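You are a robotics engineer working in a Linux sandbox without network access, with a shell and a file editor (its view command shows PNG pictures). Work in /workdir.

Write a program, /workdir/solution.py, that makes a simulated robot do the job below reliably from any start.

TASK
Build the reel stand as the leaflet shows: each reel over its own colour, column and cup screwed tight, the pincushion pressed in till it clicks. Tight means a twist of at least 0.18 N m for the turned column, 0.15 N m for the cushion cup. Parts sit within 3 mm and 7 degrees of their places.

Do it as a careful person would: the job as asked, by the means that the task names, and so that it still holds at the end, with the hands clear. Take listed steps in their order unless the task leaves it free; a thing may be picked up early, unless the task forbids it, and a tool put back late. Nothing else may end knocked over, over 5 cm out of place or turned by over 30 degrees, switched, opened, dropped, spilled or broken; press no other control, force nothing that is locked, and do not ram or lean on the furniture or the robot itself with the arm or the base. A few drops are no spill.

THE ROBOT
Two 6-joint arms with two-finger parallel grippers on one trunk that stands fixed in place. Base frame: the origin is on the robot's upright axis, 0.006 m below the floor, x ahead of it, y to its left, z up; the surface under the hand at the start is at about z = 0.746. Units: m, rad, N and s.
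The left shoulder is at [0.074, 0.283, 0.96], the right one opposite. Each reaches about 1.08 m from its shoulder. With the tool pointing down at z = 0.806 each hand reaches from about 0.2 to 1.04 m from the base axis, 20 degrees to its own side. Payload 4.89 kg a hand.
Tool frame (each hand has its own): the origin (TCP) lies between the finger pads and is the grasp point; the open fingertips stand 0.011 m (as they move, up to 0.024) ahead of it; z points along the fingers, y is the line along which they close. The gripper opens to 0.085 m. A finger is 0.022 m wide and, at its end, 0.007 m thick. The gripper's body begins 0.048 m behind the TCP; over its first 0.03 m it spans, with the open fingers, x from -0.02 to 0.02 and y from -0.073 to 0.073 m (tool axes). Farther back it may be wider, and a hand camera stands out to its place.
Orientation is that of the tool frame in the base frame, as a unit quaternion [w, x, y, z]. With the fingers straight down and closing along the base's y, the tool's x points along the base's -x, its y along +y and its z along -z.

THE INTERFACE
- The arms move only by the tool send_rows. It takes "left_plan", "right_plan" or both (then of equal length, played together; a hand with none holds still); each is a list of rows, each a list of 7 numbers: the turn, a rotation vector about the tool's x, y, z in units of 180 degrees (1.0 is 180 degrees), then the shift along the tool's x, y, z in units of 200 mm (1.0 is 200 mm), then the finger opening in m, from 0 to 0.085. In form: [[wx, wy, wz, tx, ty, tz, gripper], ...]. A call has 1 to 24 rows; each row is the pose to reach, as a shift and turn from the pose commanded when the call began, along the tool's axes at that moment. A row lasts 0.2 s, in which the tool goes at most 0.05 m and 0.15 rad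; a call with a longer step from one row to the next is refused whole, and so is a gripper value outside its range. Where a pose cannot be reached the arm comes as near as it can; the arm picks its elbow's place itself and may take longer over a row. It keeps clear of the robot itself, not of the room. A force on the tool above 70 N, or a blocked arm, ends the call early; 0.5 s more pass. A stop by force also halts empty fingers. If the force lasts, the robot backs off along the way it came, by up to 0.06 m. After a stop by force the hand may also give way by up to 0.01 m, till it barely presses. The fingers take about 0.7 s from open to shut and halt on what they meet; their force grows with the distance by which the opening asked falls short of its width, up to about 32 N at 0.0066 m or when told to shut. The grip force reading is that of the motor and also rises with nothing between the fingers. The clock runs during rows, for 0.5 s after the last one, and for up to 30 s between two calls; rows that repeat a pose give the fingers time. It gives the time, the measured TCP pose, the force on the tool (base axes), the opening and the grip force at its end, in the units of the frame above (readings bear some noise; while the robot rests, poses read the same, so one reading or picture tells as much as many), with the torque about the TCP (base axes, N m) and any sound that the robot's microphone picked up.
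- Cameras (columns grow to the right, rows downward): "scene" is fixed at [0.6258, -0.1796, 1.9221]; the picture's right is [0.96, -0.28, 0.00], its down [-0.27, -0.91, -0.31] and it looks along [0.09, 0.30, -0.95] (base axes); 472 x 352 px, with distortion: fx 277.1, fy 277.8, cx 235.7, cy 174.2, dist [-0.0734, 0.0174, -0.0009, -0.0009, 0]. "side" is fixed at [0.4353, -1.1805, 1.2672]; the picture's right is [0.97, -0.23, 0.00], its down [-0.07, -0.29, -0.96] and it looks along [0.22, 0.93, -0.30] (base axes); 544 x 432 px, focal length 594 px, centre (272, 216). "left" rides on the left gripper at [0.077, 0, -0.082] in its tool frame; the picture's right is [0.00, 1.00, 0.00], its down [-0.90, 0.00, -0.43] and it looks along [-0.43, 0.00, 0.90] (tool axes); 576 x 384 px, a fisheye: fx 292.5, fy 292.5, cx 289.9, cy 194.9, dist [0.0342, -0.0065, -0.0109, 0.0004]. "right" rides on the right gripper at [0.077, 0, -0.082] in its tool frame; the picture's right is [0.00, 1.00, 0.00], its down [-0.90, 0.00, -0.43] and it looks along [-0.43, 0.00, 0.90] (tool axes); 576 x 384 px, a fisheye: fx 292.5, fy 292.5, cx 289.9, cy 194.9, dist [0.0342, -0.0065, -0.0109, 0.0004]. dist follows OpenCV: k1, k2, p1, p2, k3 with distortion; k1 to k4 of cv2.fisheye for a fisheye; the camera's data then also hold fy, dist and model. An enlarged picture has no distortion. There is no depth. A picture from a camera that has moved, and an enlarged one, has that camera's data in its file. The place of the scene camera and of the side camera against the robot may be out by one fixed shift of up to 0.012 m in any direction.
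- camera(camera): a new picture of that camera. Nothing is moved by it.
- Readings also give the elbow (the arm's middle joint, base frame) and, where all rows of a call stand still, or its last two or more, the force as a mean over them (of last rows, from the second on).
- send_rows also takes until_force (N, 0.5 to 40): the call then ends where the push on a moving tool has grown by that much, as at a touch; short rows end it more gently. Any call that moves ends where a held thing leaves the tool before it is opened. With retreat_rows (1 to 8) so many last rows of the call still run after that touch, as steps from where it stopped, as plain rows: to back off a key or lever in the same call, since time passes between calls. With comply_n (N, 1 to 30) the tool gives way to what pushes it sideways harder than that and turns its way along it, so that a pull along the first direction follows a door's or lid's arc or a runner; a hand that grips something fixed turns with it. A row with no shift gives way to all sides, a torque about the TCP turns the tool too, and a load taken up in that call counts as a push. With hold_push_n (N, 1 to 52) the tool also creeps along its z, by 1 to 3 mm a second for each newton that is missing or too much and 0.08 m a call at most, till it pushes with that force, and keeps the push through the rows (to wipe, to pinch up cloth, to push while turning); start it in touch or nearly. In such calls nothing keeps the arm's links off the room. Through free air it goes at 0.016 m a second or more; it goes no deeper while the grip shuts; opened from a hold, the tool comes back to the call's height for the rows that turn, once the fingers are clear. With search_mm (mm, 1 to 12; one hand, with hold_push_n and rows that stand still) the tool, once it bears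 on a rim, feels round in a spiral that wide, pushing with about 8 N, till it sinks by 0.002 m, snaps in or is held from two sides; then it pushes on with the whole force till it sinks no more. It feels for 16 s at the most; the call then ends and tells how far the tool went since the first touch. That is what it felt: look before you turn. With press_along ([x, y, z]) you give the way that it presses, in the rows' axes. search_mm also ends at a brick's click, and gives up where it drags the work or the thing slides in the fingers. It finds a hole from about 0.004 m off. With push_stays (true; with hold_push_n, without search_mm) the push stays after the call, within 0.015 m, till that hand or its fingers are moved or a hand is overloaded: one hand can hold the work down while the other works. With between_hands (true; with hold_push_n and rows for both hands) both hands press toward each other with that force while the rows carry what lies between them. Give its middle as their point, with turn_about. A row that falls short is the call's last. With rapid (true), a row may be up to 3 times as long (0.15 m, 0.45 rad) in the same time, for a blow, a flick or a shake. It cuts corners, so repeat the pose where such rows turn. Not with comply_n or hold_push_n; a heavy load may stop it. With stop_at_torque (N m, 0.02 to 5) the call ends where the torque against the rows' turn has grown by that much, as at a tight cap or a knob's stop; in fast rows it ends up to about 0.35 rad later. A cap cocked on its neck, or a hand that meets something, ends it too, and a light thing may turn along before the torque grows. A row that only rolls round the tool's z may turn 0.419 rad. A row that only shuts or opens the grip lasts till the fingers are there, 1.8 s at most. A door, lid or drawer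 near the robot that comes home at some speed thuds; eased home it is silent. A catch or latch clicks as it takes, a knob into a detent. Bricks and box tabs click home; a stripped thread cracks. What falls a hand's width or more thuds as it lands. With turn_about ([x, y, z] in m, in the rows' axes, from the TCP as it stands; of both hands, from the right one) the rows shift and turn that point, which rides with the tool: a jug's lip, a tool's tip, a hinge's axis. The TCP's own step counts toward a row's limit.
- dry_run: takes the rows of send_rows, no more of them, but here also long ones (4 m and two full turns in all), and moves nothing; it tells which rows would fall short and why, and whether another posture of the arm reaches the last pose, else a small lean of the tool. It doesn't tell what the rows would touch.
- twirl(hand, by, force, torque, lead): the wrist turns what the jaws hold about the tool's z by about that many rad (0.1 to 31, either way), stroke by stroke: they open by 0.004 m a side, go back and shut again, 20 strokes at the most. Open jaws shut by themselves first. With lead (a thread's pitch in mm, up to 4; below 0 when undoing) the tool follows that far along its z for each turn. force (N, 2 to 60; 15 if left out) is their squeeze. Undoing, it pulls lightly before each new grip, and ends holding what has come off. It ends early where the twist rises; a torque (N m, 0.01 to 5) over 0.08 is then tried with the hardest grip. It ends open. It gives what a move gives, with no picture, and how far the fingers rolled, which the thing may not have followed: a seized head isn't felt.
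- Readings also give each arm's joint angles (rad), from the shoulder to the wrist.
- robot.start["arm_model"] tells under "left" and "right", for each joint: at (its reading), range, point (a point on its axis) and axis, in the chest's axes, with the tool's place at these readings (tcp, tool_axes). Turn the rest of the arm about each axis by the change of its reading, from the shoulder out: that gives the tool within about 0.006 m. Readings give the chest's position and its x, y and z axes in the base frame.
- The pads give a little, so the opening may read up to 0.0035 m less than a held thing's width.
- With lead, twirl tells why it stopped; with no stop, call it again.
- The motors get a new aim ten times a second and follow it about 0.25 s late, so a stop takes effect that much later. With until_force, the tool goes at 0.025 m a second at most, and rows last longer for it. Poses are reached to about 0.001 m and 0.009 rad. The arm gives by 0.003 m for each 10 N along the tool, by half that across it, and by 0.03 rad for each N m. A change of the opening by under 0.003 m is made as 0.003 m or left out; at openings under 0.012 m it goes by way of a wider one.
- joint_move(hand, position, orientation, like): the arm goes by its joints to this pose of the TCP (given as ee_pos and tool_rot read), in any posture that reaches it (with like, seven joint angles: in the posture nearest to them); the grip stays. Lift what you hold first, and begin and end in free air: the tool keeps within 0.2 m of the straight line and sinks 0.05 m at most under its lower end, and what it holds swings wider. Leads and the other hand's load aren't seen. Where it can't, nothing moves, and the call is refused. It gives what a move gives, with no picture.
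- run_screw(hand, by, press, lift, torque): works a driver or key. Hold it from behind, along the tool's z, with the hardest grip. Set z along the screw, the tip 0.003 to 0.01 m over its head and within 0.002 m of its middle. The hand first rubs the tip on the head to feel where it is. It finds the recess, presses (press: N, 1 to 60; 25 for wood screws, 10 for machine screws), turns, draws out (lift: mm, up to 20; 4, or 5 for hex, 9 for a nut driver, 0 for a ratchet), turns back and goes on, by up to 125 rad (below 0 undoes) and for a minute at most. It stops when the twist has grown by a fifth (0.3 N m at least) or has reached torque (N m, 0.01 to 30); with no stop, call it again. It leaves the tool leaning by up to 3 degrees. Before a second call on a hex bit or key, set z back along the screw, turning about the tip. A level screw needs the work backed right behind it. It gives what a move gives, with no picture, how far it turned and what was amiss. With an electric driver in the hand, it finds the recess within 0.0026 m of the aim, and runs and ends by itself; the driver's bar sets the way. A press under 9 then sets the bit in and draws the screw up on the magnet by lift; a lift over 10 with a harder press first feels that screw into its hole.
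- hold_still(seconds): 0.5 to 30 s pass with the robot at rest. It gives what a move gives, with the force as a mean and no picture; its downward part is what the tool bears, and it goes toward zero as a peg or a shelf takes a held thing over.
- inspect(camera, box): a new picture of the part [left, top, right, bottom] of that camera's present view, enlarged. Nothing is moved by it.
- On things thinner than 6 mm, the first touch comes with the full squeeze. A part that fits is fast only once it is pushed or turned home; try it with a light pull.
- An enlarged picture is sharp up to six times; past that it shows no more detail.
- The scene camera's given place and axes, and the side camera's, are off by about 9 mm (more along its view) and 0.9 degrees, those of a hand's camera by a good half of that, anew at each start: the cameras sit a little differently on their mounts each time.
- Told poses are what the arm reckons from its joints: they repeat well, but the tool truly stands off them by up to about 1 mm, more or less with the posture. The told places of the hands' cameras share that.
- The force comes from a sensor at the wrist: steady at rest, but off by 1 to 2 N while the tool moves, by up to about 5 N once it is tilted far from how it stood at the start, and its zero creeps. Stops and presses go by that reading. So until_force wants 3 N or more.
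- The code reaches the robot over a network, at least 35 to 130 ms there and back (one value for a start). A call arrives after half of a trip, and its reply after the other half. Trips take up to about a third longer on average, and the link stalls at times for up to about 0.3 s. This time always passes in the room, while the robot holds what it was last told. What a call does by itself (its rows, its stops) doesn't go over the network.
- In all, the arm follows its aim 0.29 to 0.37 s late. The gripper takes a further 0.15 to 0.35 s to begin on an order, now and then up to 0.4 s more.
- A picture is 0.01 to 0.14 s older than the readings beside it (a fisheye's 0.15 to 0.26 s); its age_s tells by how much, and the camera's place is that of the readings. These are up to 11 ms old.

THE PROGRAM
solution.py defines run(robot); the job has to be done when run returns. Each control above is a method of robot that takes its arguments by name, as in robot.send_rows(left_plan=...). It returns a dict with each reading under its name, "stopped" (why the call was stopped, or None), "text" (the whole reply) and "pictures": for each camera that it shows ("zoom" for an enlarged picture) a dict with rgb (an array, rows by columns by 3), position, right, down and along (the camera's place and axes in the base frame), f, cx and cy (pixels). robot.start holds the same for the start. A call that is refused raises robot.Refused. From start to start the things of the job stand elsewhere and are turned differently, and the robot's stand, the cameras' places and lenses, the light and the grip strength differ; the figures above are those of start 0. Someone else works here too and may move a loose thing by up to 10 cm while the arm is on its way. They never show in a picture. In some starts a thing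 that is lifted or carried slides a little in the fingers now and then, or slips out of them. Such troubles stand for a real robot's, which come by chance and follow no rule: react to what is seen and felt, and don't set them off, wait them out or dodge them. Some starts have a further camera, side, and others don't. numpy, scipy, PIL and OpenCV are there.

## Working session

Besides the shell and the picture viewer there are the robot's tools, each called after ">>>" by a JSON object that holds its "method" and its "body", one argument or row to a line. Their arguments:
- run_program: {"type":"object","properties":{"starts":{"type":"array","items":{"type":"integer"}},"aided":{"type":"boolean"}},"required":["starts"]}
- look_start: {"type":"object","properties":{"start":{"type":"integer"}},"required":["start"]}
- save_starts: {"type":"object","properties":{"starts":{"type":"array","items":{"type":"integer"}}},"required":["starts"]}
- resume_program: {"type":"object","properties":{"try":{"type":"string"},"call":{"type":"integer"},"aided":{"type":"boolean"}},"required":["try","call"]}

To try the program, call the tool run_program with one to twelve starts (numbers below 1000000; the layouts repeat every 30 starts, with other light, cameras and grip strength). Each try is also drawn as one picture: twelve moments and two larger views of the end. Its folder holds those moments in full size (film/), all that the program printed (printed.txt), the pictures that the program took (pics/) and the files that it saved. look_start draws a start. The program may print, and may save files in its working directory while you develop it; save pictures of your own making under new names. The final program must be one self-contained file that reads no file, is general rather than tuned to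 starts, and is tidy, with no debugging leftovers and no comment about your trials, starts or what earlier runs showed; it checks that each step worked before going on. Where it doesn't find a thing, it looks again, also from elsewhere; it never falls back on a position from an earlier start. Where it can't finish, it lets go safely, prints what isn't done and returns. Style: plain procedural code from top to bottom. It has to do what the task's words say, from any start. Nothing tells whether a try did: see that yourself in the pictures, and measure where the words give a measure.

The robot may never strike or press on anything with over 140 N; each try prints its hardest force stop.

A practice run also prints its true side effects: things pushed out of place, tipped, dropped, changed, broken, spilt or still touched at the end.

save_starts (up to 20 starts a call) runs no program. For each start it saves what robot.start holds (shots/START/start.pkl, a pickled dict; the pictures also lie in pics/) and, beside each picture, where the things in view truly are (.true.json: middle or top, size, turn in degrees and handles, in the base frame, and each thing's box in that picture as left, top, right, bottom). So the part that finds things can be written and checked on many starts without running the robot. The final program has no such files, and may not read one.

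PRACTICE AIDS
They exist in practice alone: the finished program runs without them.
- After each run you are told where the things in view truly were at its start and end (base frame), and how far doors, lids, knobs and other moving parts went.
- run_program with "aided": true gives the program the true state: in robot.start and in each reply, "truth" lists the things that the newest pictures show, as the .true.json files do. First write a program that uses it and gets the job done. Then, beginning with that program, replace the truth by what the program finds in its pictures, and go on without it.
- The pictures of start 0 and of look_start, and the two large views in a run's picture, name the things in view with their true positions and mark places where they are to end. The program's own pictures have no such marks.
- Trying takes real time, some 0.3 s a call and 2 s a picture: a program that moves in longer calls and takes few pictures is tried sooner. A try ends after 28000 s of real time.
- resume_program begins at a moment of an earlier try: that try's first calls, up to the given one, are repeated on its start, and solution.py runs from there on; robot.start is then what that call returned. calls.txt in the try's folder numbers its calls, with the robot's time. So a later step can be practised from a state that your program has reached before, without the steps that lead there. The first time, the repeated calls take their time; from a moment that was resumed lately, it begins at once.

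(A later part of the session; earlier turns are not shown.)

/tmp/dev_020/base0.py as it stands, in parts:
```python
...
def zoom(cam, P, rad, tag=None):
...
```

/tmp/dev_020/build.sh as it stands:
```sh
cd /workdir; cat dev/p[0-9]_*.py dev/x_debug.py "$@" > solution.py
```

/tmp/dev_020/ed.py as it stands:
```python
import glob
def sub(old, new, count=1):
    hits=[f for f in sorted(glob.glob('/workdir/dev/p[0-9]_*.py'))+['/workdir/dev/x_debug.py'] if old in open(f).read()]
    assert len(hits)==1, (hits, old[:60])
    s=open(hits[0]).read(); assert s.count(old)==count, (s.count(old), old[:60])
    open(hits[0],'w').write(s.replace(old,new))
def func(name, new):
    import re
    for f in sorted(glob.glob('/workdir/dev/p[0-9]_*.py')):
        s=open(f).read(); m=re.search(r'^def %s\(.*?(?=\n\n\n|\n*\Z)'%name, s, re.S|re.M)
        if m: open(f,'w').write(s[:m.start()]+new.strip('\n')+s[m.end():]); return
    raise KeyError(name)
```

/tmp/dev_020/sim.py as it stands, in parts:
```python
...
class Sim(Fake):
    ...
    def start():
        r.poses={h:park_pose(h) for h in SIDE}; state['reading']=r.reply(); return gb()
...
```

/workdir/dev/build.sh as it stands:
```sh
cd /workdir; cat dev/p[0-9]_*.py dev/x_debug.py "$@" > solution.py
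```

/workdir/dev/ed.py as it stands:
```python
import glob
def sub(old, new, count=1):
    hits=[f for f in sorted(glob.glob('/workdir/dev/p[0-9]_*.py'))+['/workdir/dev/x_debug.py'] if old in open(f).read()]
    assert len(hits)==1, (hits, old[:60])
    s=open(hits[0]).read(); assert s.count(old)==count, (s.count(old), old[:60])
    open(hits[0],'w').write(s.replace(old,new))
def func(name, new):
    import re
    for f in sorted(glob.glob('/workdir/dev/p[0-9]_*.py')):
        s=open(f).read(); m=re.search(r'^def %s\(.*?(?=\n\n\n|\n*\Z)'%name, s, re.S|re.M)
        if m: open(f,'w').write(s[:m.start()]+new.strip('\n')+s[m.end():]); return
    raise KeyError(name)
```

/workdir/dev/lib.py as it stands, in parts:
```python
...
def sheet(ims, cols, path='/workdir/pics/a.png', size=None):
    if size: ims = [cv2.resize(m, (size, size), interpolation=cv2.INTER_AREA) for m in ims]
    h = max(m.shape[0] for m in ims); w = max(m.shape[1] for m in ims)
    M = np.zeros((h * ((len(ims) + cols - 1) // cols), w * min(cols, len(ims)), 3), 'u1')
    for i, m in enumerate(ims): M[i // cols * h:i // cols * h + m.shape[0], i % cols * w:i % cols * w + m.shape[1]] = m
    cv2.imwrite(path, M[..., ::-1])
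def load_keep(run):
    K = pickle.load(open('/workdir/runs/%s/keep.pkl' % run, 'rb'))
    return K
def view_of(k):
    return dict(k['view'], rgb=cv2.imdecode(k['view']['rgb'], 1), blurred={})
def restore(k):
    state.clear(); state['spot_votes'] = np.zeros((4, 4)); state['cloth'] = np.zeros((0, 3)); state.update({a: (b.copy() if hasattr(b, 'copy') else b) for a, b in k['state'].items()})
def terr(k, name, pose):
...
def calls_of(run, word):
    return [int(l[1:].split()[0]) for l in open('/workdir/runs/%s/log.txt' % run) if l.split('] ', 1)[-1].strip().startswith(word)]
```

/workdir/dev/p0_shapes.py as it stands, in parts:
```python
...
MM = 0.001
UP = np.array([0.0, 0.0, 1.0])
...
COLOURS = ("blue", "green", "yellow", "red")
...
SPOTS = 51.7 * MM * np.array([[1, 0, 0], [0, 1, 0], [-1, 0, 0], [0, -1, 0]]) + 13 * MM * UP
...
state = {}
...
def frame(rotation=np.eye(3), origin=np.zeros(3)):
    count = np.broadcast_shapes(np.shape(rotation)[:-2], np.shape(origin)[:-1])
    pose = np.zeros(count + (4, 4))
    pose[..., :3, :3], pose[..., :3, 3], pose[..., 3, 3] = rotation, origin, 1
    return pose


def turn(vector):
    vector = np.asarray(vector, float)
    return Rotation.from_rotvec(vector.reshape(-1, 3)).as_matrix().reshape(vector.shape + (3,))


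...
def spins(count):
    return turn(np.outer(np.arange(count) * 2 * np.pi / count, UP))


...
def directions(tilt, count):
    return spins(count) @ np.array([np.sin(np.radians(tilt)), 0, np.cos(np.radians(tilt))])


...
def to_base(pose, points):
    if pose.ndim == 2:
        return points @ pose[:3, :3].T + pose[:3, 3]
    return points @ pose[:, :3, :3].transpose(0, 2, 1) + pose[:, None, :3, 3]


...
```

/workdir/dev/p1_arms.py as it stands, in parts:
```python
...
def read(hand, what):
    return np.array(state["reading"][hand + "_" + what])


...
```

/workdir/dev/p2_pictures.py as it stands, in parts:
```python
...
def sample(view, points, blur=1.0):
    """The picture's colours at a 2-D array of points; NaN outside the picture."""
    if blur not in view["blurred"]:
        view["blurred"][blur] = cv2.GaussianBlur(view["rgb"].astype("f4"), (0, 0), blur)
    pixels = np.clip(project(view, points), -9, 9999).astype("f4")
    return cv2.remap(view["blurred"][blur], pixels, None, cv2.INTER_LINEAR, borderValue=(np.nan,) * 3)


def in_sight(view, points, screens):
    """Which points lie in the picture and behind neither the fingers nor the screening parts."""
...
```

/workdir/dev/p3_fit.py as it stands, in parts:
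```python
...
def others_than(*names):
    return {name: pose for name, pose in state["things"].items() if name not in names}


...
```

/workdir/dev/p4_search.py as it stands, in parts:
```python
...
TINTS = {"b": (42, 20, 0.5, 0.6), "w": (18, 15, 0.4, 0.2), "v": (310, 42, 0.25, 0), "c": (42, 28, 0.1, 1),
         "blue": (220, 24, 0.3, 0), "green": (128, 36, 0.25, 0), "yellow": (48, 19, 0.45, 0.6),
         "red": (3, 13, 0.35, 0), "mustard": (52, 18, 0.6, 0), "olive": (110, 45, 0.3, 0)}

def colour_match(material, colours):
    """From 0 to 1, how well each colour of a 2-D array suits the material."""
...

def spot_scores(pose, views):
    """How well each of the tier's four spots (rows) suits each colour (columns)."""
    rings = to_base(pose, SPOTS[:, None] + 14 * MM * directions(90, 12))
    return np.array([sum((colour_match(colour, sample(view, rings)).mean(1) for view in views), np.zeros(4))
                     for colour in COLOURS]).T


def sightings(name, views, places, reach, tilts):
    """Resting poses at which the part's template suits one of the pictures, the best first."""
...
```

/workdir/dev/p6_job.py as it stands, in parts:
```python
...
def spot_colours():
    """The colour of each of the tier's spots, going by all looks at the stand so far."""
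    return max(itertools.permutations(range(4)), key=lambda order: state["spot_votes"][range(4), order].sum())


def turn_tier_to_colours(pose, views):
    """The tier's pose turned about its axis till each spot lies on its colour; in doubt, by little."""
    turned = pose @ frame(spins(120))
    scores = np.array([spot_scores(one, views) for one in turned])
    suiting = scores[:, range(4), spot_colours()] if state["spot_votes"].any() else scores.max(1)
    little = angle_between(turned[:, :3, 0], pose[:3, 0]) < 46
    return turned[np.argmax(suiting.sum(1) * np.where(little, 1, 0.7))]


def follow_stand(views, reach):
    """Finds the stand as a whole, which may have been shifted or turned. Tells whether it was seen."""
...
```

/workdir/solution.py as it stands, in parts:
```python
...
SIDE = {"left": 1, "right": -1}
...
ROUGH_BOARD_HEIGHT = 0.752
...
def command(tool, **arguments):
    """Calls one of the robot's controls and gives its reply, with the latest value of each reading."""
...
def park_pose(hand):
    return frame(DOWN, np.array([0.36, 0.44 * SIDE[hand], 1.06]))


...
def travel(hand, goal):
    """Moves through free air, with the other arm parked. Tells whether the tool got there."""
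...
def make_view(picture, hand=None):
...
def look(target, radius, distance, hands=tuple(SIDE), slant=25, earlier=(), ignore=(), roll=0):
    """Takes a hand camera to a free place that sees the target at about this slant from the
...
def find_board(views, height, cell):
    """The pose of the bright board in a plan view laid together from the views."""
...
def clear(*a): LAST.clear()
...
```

```bash
cd /workdir; cat > /tmp/sp3.py <<'E'
exec(open('/workdir/dev/lib.py').read())
D={}; ims=[]
for d in sorted(glob.glob('/workdir/runs/02[0-3]_*')):
    run=d.split('/')[-1]; K=load_keep(run)
    for n in calls_of(run,'stand'):
        ks=[k for k in K if k['n']<=n][-2:]
        if not 3<=len(ks[-1]['state']['built'])<=8: continue
        restore(ks[-1]); t=ks[-1]['truth']['tier'][0]
        p=frame(turn(np.radians(t['yaw']+135)*UP),state['things']['tier'][:3,3])
        rings=to_base(p,SPOTS[[0,3,2,1],None]+14*MM*directions(90,12))
        for k in ks:
            v=view_of(k); D.setdefault(run,[]).append((sample(v,rings),in_sight(v,rings.reshape(-1,3),others_than('tier')).reshape(4,12)))
            if run in('021_start132','021_start143') and len(D[run]) in (1,2,7,8): ims.append(v['rgb'])
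pickle.dump(D,open('/tmp/spots.pkl','wb')); sheet(ims,4,size=350)
E
python3 /tmp/sp3.py
```

```text
(no output)
```

View /workdir/pics/a.png

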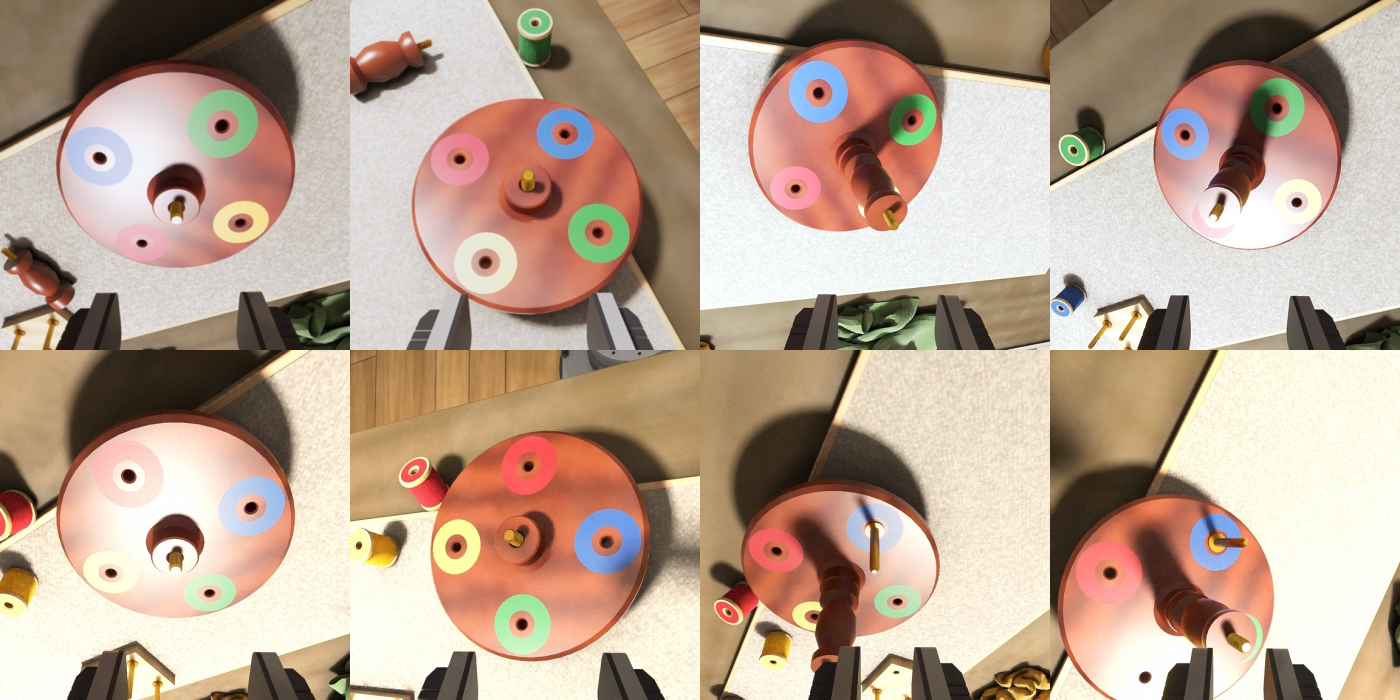

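```bash
cd /workdir; cat > /tmp/sp4.py <<'E'
exec(open('/workdir/dev/lib.py').read())
D=pickle.load(open('/tmp/spots.pkl','rb'))
for i,c in enumerate(COLOURS):
    px=np.vstack([a[i][s[i]] for L in D.values() for a,s in L]); h,s,v=cv2.cvtColor(px[None],cv2.COLOR_RGB2HSV)[0].T
    if c in('red','yellow'): h=(h+180)%360-180
    print(c,np.percentile(h,[.5,2,10,50,90,98,99.5]),np.percentile(s,[.5,2,10,50]))
def test(T):
    TINTS.update(T); F=[];A=[]
    for r,L in D.items():
        S=np.array([np.array([colour_match(c,a).mean(1) for c in COLOURS]).T for a,s in L])
        def m(v):
            s=[v[range(4),q].sum() for q in itertools.permutations(range(4))]; return max(s[1:])/s[0]
        F+= [m(S[i]+S[i+1]) for i in range(0,len(S),2)]; A.append(m(S.sum(0)))
    print(np.sort(F)[::-1][:6],np.median(F),np.sort(A)[::-1][:6])
test({})
test({'blue':(215,35,.15,0),'green':(130,40,.15,0),'yellow':(55,22,.12,0),'red':(352,18,.15,0)})
test({'blue':(215,35,.15,0),'green':(130,40,.15,0),'yellow':(55,22,.12,0),'red':(350,22,.15,0)})
E
python3 /tmp/sp4.py
```

```text
blue [178.29 200.81 210.47 218.89 226.03 247.64 269.58] [0.05 0.09 0.18 0.52]
green [ 60.12  88.86 112.72 131.51 140.96 150.57 162.75] [0.06 0.1  0.18 0.46]
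yellow [ 0.   34.83 42.68 56.51 66.52 84.58 99.85] [0.01 0.06 0.15 0.44]
red [-24.76 -14.63  -7.31   1.6    8.13  15.78  29.38] [0.08 0.14 0.24 0.6 ]
[1.14 1.04 0.95 0.95 0.94 0.92] 0.6619581 [0.91 0.78 0.75 0.72 0.71 0.71]
[0.88 0.82 0.81 0.78 0.78 0.77] 0.58390945 [0.67 0.64 0.6  0.6  0.6  0.59]
[0.87 0.82 0.79 0.78 0.78 0.77] 0.58388513 [0.64 0.64 0.61 0.59 0.59 0.58]
```

```bash
cd /workdir; python3 - <<'E'
exec(open('/workdir/dev/ed.py').read())
sub('''         "red": (3, 13, 0.35, 0), "mustard": (52, 18, 0.6, 0), "olive": (110, 45, 0.3, 0)}''',
'''         "red": (3, 13, 0.35, 0), "mustard": (52, 18, 0.6, 0), "olive": (110, 45, 0.3, 0),
         "blue spot": (218, 35, 0.15, 0), "green spot": (130, 40, 0.15, 0),
         "yellow spot": (56, 22, 0.12, 0), "red spot": (351, 21, 0.15, 0)}''')
func('spot_scores','''
def spot_scores(pose, views):
    """How well each of the tier's four spots (rows) suits each colour (columns)."""
    rings, scores = to_base(pose, SPOTS[:, None] + 14 * MM * directions(90, 12)), np.zeros((4, 4))
    for view, (i, colour) in itertools.product(views, enumerate(COLOURS)):
        scores[:, i] += colour_match(colour + " spot", sample(view, rings)).mean(1)
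    return scores
''')
E
cat > /tmp/sp2.py <<'E'
exec(open('/workdir/dev/lib.py').read())
BAD='020_start131 020_start136 021_start125 021_start137 021_start141 021_start152 022_start153 021_start132 021_start140 023_start197'.split()
for d in sorted(glob.glob('/workdir/runs/02[0-3]_*'))[int(sys.argv[1])::2]:
    run=d.split('/')[-1]; K=load_keep(run); votes=np.zeros((4,4)); prev=None; E=[]; M=[]; W=[]
    for n in calls_of(run,'stand'):
        ks=[k for k in K if k['n']<=n][-2:]
        if not 3<=len(ks[-1]['state']['built'])<=(8 if run in BAD else 20): continue
        restore(ks[-1]); views=[view_of(k) for k in ks]; t=ks[-1]['truth']['tier'][0]; state['spot_votes']=votes
        if prev is not None:
            c=state['things']['tier']@frame(spins(4)); state['things']['tier']=c[np.argmax(c[:,:3,0]@prev[:3,0])]
        ok=follow_stand(views,0.03); p=prev=state['things']['tier']; o=spot_colours()
        E.append(abs((np.degrees(np.arctan2(p[1,0],p[0,0]))+90*o.index(0)-t['yaw']+45)%360-180)+1000*(''.join(map(str,o)) not in '0321032')+2000*(not ok))
        s=sorted(votes[range(4),q].sum() for q in itertools.permutations(range(4))); M.append(s[-2]/s[-1])
        s=np.array([spot_scores(q,views)[range(4),o].sum() for q in p@frame(spins(120))]); W.append(s[16:105].max()/max(s[:3].max(),s[-3:].max()))
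    if E: print(run[1:3]+run[9:],'%.0f %.2f %.2f %.2f'%(max(E),M[0],M[:7][-1],max(W)),end=' | ',flush=True)
E
(OMP_NUM_THREADS=1 python3 /tmp/sp2.py 0 > /tmp/sp0.txt 2>&1 & OMP_NUM_THREADS=1 python3 /tmp/sp2.py 1 > /tmp/sp1.txt 2>&1; wait); cat /tmp/sp0.txt /tmp/sp1.txt
```

```text
Still running in the background as job /tmp/bash_jobs.1000/b4446bbaabdc (pid 8733).
```

```bash
cat /tmp/sp0.txt /tmp/sp1.txt; echo; ls /workdir/pics | tr '\n' ' ' | cut -c1-1500; ls /workdir/runs | head -20 | tr '\n' ' '
```

```text
20123 0 0.52 0.54 0.34 | 20125 0 0.61 0.57 0.05 | 20129 1 0.57 0.53 0.45 | 20131 0 0.68 0.63 0.24 | 20136 0 0.57 0.51 0.13 | 20143 0 0.56 0.58 0.27 | 21125 1 0.61 0.57 0.13 | 21137 0 0.52 0.55 0.20 | 21141 0 0.53 0.58 0.14 | 21143 0 0.54 0.60 0.26 | 21145 0 0.53 0.55 0.24 | 21152 0 0.50 0.54 0.22 | 22153 0 0.51 0.64 0.20 | 22156 0 0.57 0.56 0.26 | 22160 0 0.57 0.55 0.67 | 22163 0 0.58 0.55 0.36 | 23182 0 0.50 0.55 0.31 | 23189 0 0.55 0.57 0.36 | 23195 0 0.56 0.57 0.32 | 23198 0 0.65 0.61 0.38 | 23202 1 0.51 0.54 0.35 | 23208 1 0.52 0.54 0.48 | 20124 0 0.52 0.52 0.37 | 20127 1 0.50 0.56 0.35 | 20130 0 0.56 0.54 0.35 | 20134 0 0.51 0.55 0.41 | 20141 0 0.53 0.56 0.26 | 20149 0 0.52 0.53 0.32 | 21132 0 0.55 0.58 0.26 | 21140 0 0.51 0.52 0.15 | 21142 0 0.61 0.57 0.41 | 21144 0 0.56 0.57 0.52 | 21158 0 0.54 0.54 0.42 | 22151 0 0.50 0.55 0.41 | 22154 0 0.55 0.55 0.50 | 22157 1 0.52 0.52 0.32 | 22166 1 0.52 0.53 0.37 | 23185 0 0.54 0.55 0.36 | 23190 0 0.59 0.59 0.48 | 23197 0 0.53 0.55 0.12 | 23200 0 0.55 0.55 0.50 | 23205 1 0.52 0.52 0.31 | 23209 0 0.53 0.53 0.33 | 
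a.png b.png c.png m_left.png m_right.png m_scene.png m_scene1.png m_scene2.png m_side.png 
003_start0 004_start0 005_start8 006_start8 007_start19 007_start2 008_start13 008_start15 008_start26 008_start28 008_start29 008_start31 008_start33 008_start5 008_start6 008_start9 009_start8 010_start8 011_start8 012_start8 
```

View /workdir/runs/023_start189/film.png

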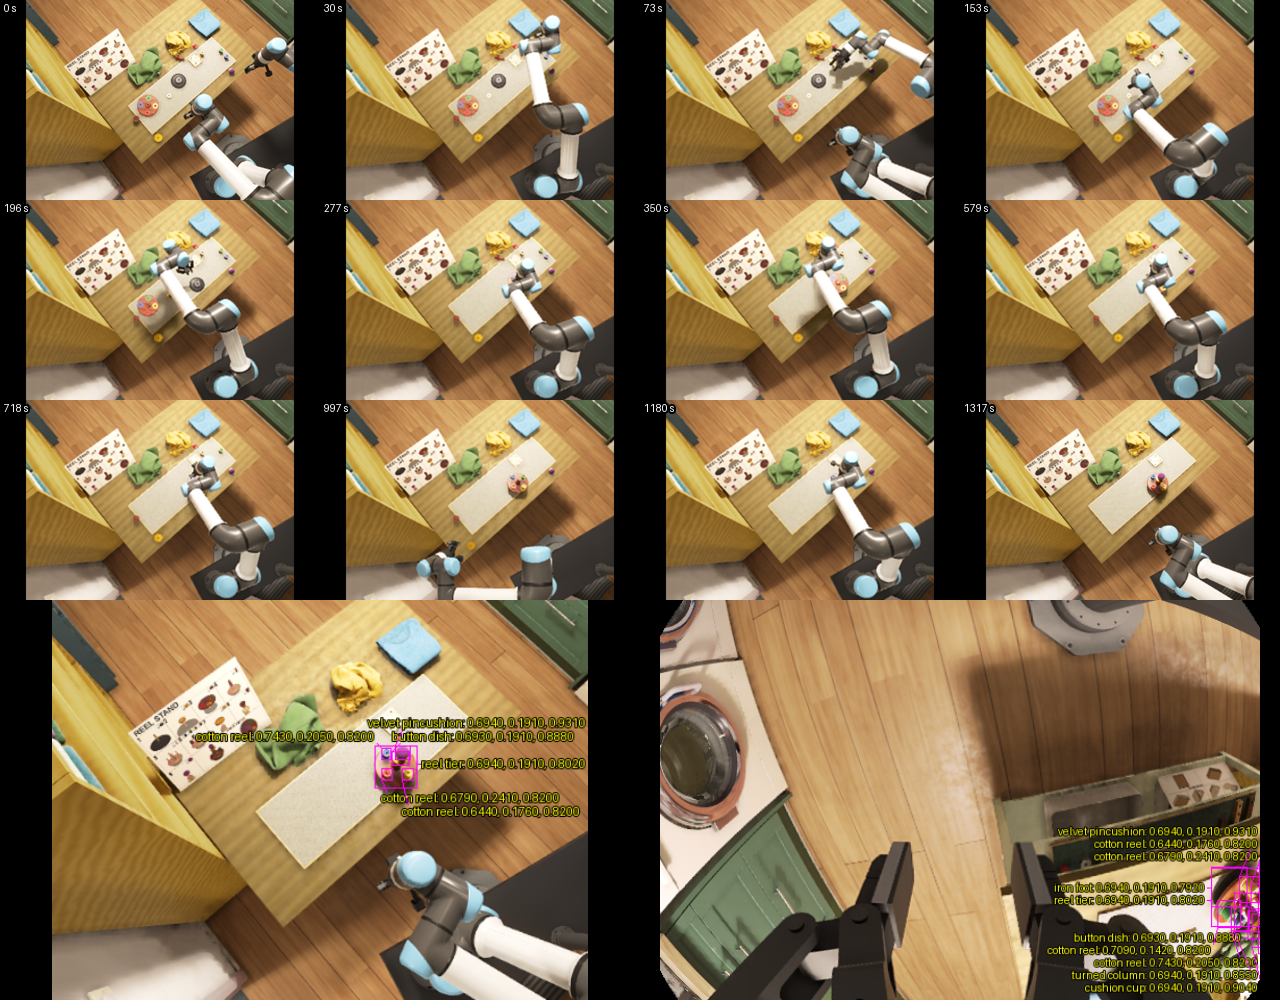

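```bash
cd /workdir; cat > dev/x_leaf.py <<'E'

def run(robot):
    state.clear()
    state.update(robot=robot, reading=robot.start, things={}, built=[], held={}, failures=[], sounds=[], seen=[],
                 working=None, opening=dict.fromkeys(SIDE, 0.085), camera_error=dict.fromkeys(SIDE, np.eye(4)))
    state["lens"] = {hand: make_view(robot.start["pictures"][hand], hand) for hand in SIDE}
    for hand in SIDE:
        travel(hand, park_pose(hand)); state["working"] = None
    scene = make_view(command("camera", camera="scene")["pictures"]["scene"])
    state["board"] = find_board([scene], ROUGH_BOARD_HEIGHT, 5 * MM)
    t = to_base(state['board'], np.array([0.45, 0.38, 0.12]))
    print(len(look(t, 0.22, 0.42, ['left'], slant=48)))
E
cat dev/p[0-9]_*.py dev/x_leaf.py > solution.py; ls runs/003_start0/pics runs/004_start0/pics | grep -c zoom; head -c 600 runs/003_start0/calls.txt
```

```text
70
1 0.1 s inspect
2 0.1 s inspect
3 0.2 s inspect
4 3.0 s send_rows
5 3.0 s camera
6 3.1 s inspect
```

>>> {"method": "run_program", "body": {
  "starts": [189,197],
  "aided": true
}}

```text
start 189: the program ran to its end; ended at 12 s after 6 calls; force stops 0; side effects: none; picture: runs/024_start189/film.png
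truly, at the start (base frame, m): iron foot middle [0.781, 0.295, 0.792], turned 101.0 degrees; brass washer middle [0.714, 0.41, 0.761], turned -83.0 degrees; reel tier middle [0.722, 0.576, 0.771], turned -77.0 degrees; button dish middle [0.489, 0.617, 0.753], turned -66.0 degrees; reel pin middle [0.832, 0.125, 0.785], turned -77.0 degrees; cotton reel middle [0.962, 0.048, 0.761], turned -79.0 degrees; reel pin middle [0.881, 0.136, 0.785], turned -77.0 degrees; cotton reel middle [0.883, 0.037, 0.774], turned -5.0 degrees; reel pin middle [0.843, 0.076, 0.785], turned -77.0 degrees; cotton reel middle [0.836, -0.102, 0.774], turned 113.0 degrees; reel pin middle [0.892, 0.087, 0.785], turned -77.0 degrees; cotton reel middle [0.775, -0.111, 0.774], turned 135.0 degrees; turned column middle [0.926, 0.197, 0.766], turned -89.0 degrees; cushion cup middle [0.672, 0.69, 0.765], turned -74.0 degrees; velvet pincushion middle [0.661, -0.088, 0.767], turned 106.0 degrees; grey work board middle [0.753, 0.265, 0.758], turned -77.0 degrees
truly, at the end (base frame, m): iron foot middle [0.781, 0.295, 0.792], turned 101.0 degrees; brass washer middle [0.714, 0.41, 0.761], turned -83.0 degrees; reel tier middle [0.722, 0.576, 0.771], turned -77.0 degrees; button dish middle [0.489, 0.617, 0.753], turned -66.0 degrees; reel pin middle [0.832, 0.125, 0.785], turned -77.0 degrees; cotton reel middle [0.962, 0.048, 0.761], turned -79.0 degrees; reel pin middle [0.881, 0.136, 0.785], turned -77.0 degrees; cotton reel middle [0.883, 0.037, 0.774], turned -5.0 degrees; reel pin middle [0.843, 0.076, 0.785], turned -77.0 degrees; cotton reel middle [0.836, -0.102, 0.774], turned 113.0 degrees; reel pin middle [0.892, 0.087, 0.785], turned -77.0 degrees; cotton reel middle [0.775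, -0.111, 0.774], turned 135.0 degrees; turned column middle [0.926, 0.197, 0.766], turned -89.0 degrees; cushion cup middle [0.672, 0.69, 0.765], turned -74.0 degrees; velvet pincushion middle [0.661, -0.088, 0.767], turned 106.0 degrees; reel stand leaflet middle [1.12, 0.727, 0.879], turned -78.0 degrees
1

start 197: the program ran to its end; ended at 10 s after 5 calls; force stops 0; side effects: none; picture: runs/024_start197/film.png
truly, at the start (base frame, m): iron foot middle [0.657, 0.204, 0.778], turned -54.0 degrees; brass washer middle [0.841, 0.24, 0.746], turned -30.0 degrees; reel tier middle [0.695, 0.586, 0.756], turned -144.0 degrees; button dish middle [0.476, 0.536, 0.738], turned -140.0 degrees; reel pin middle [0.834, 0.037, 0.771], turned -76.0 degrees; cotton reel middle [0.743, 0.05, 0.759], turned -168.0 degrees; reel pin middle [0.882, 0.049, 0.771], turned -76.0 degrees; cotton reel middle [0.718, -0.205, 0.759], turned -119.0 degrees; reel pin middle [0.846, -0.012, 0.771], turned -76.0 degrees; cotton reel middle [0.805, -0.19, 0.759], turned 103.0 degrees; reel pin middle [0.895, 0.001, 0.771], turned -76.0 degrees; cotton reel middle [0.734, -0.12, 0.759], turned 15.0 degrees; turned column middle [0.681, 0.331, 0.756], turned -68.0 degrees; cushion cup middle [0.651, 0.403, 0.76], turned -12.0 degrees; velvet pincushion middle [0.867, -0.077, 0.76], turned 47.0 degrees; grey work board middle [0.752, 0.176, 0.743], turned -76.0 degrees
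truly, at the end (base frame, m): iron foot middle [0.657, 0.204, 0.778], turned -54.0 degrees; brass washer middle [0.841, 0.24, 0.746], turned -30.0 degrees; reel tier middle [0.695, 0.586, 0.756], turned -144.0 degrees; button dish middle [0.476, 0.536, 0.738], turned -140.0 degrees; reel pin middle [0.834, 0.037, 0.771], turned -76.0 degrees; cotton reel middle [0.743, 0.05, 0.759], turned -168.0 degrees; reel pin middle [0.882, 0.049, 0.771], turned -76.0 degrees; cotton reel middle [0.718, -0.205, 0.759], turned -119.0 degrees; reel pin middle [0.846, -0.012, 0.771], turned -76.0 degrees; cotton reel middle [0.805, -0.19, 0.759], turned 103.0 degrees; reel pin middle [0.895, 0.001, 0.771], turned -76.0 degrees; cotton reel middle [0.734, -0.12, 0.759], turned 15.0 degrees; turned column middle [0.681, 0.331, 0.756], turned -68.0 degrees; cushion cup middle [0.651, 0.403, 0.76], turned -12.0 degrees; velvet pincushion middle [0.867, -0.077, 0.76], turned 47.0 degrees; reel stand leaflet middle [1.1, 0.647, 0.865], turned -76.0 degrees
1
```

```bash
cd /workdir; bash dev/build.sh; python3 - <<'E'
import cv2,glob,numpy as np
ims=[cv2.imread(glob.glob('runs/024_start%d/pics/*zoom.png'%s)[0]) for s in (189,197)]
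ims=[cv2.resize(m,(int(m.shape[1]*800/m.shape[0]),800)) for m in ims]
cv2.imwrite('pics/a.png',np.hstack(ims))
E
```

```text
(no output)
```

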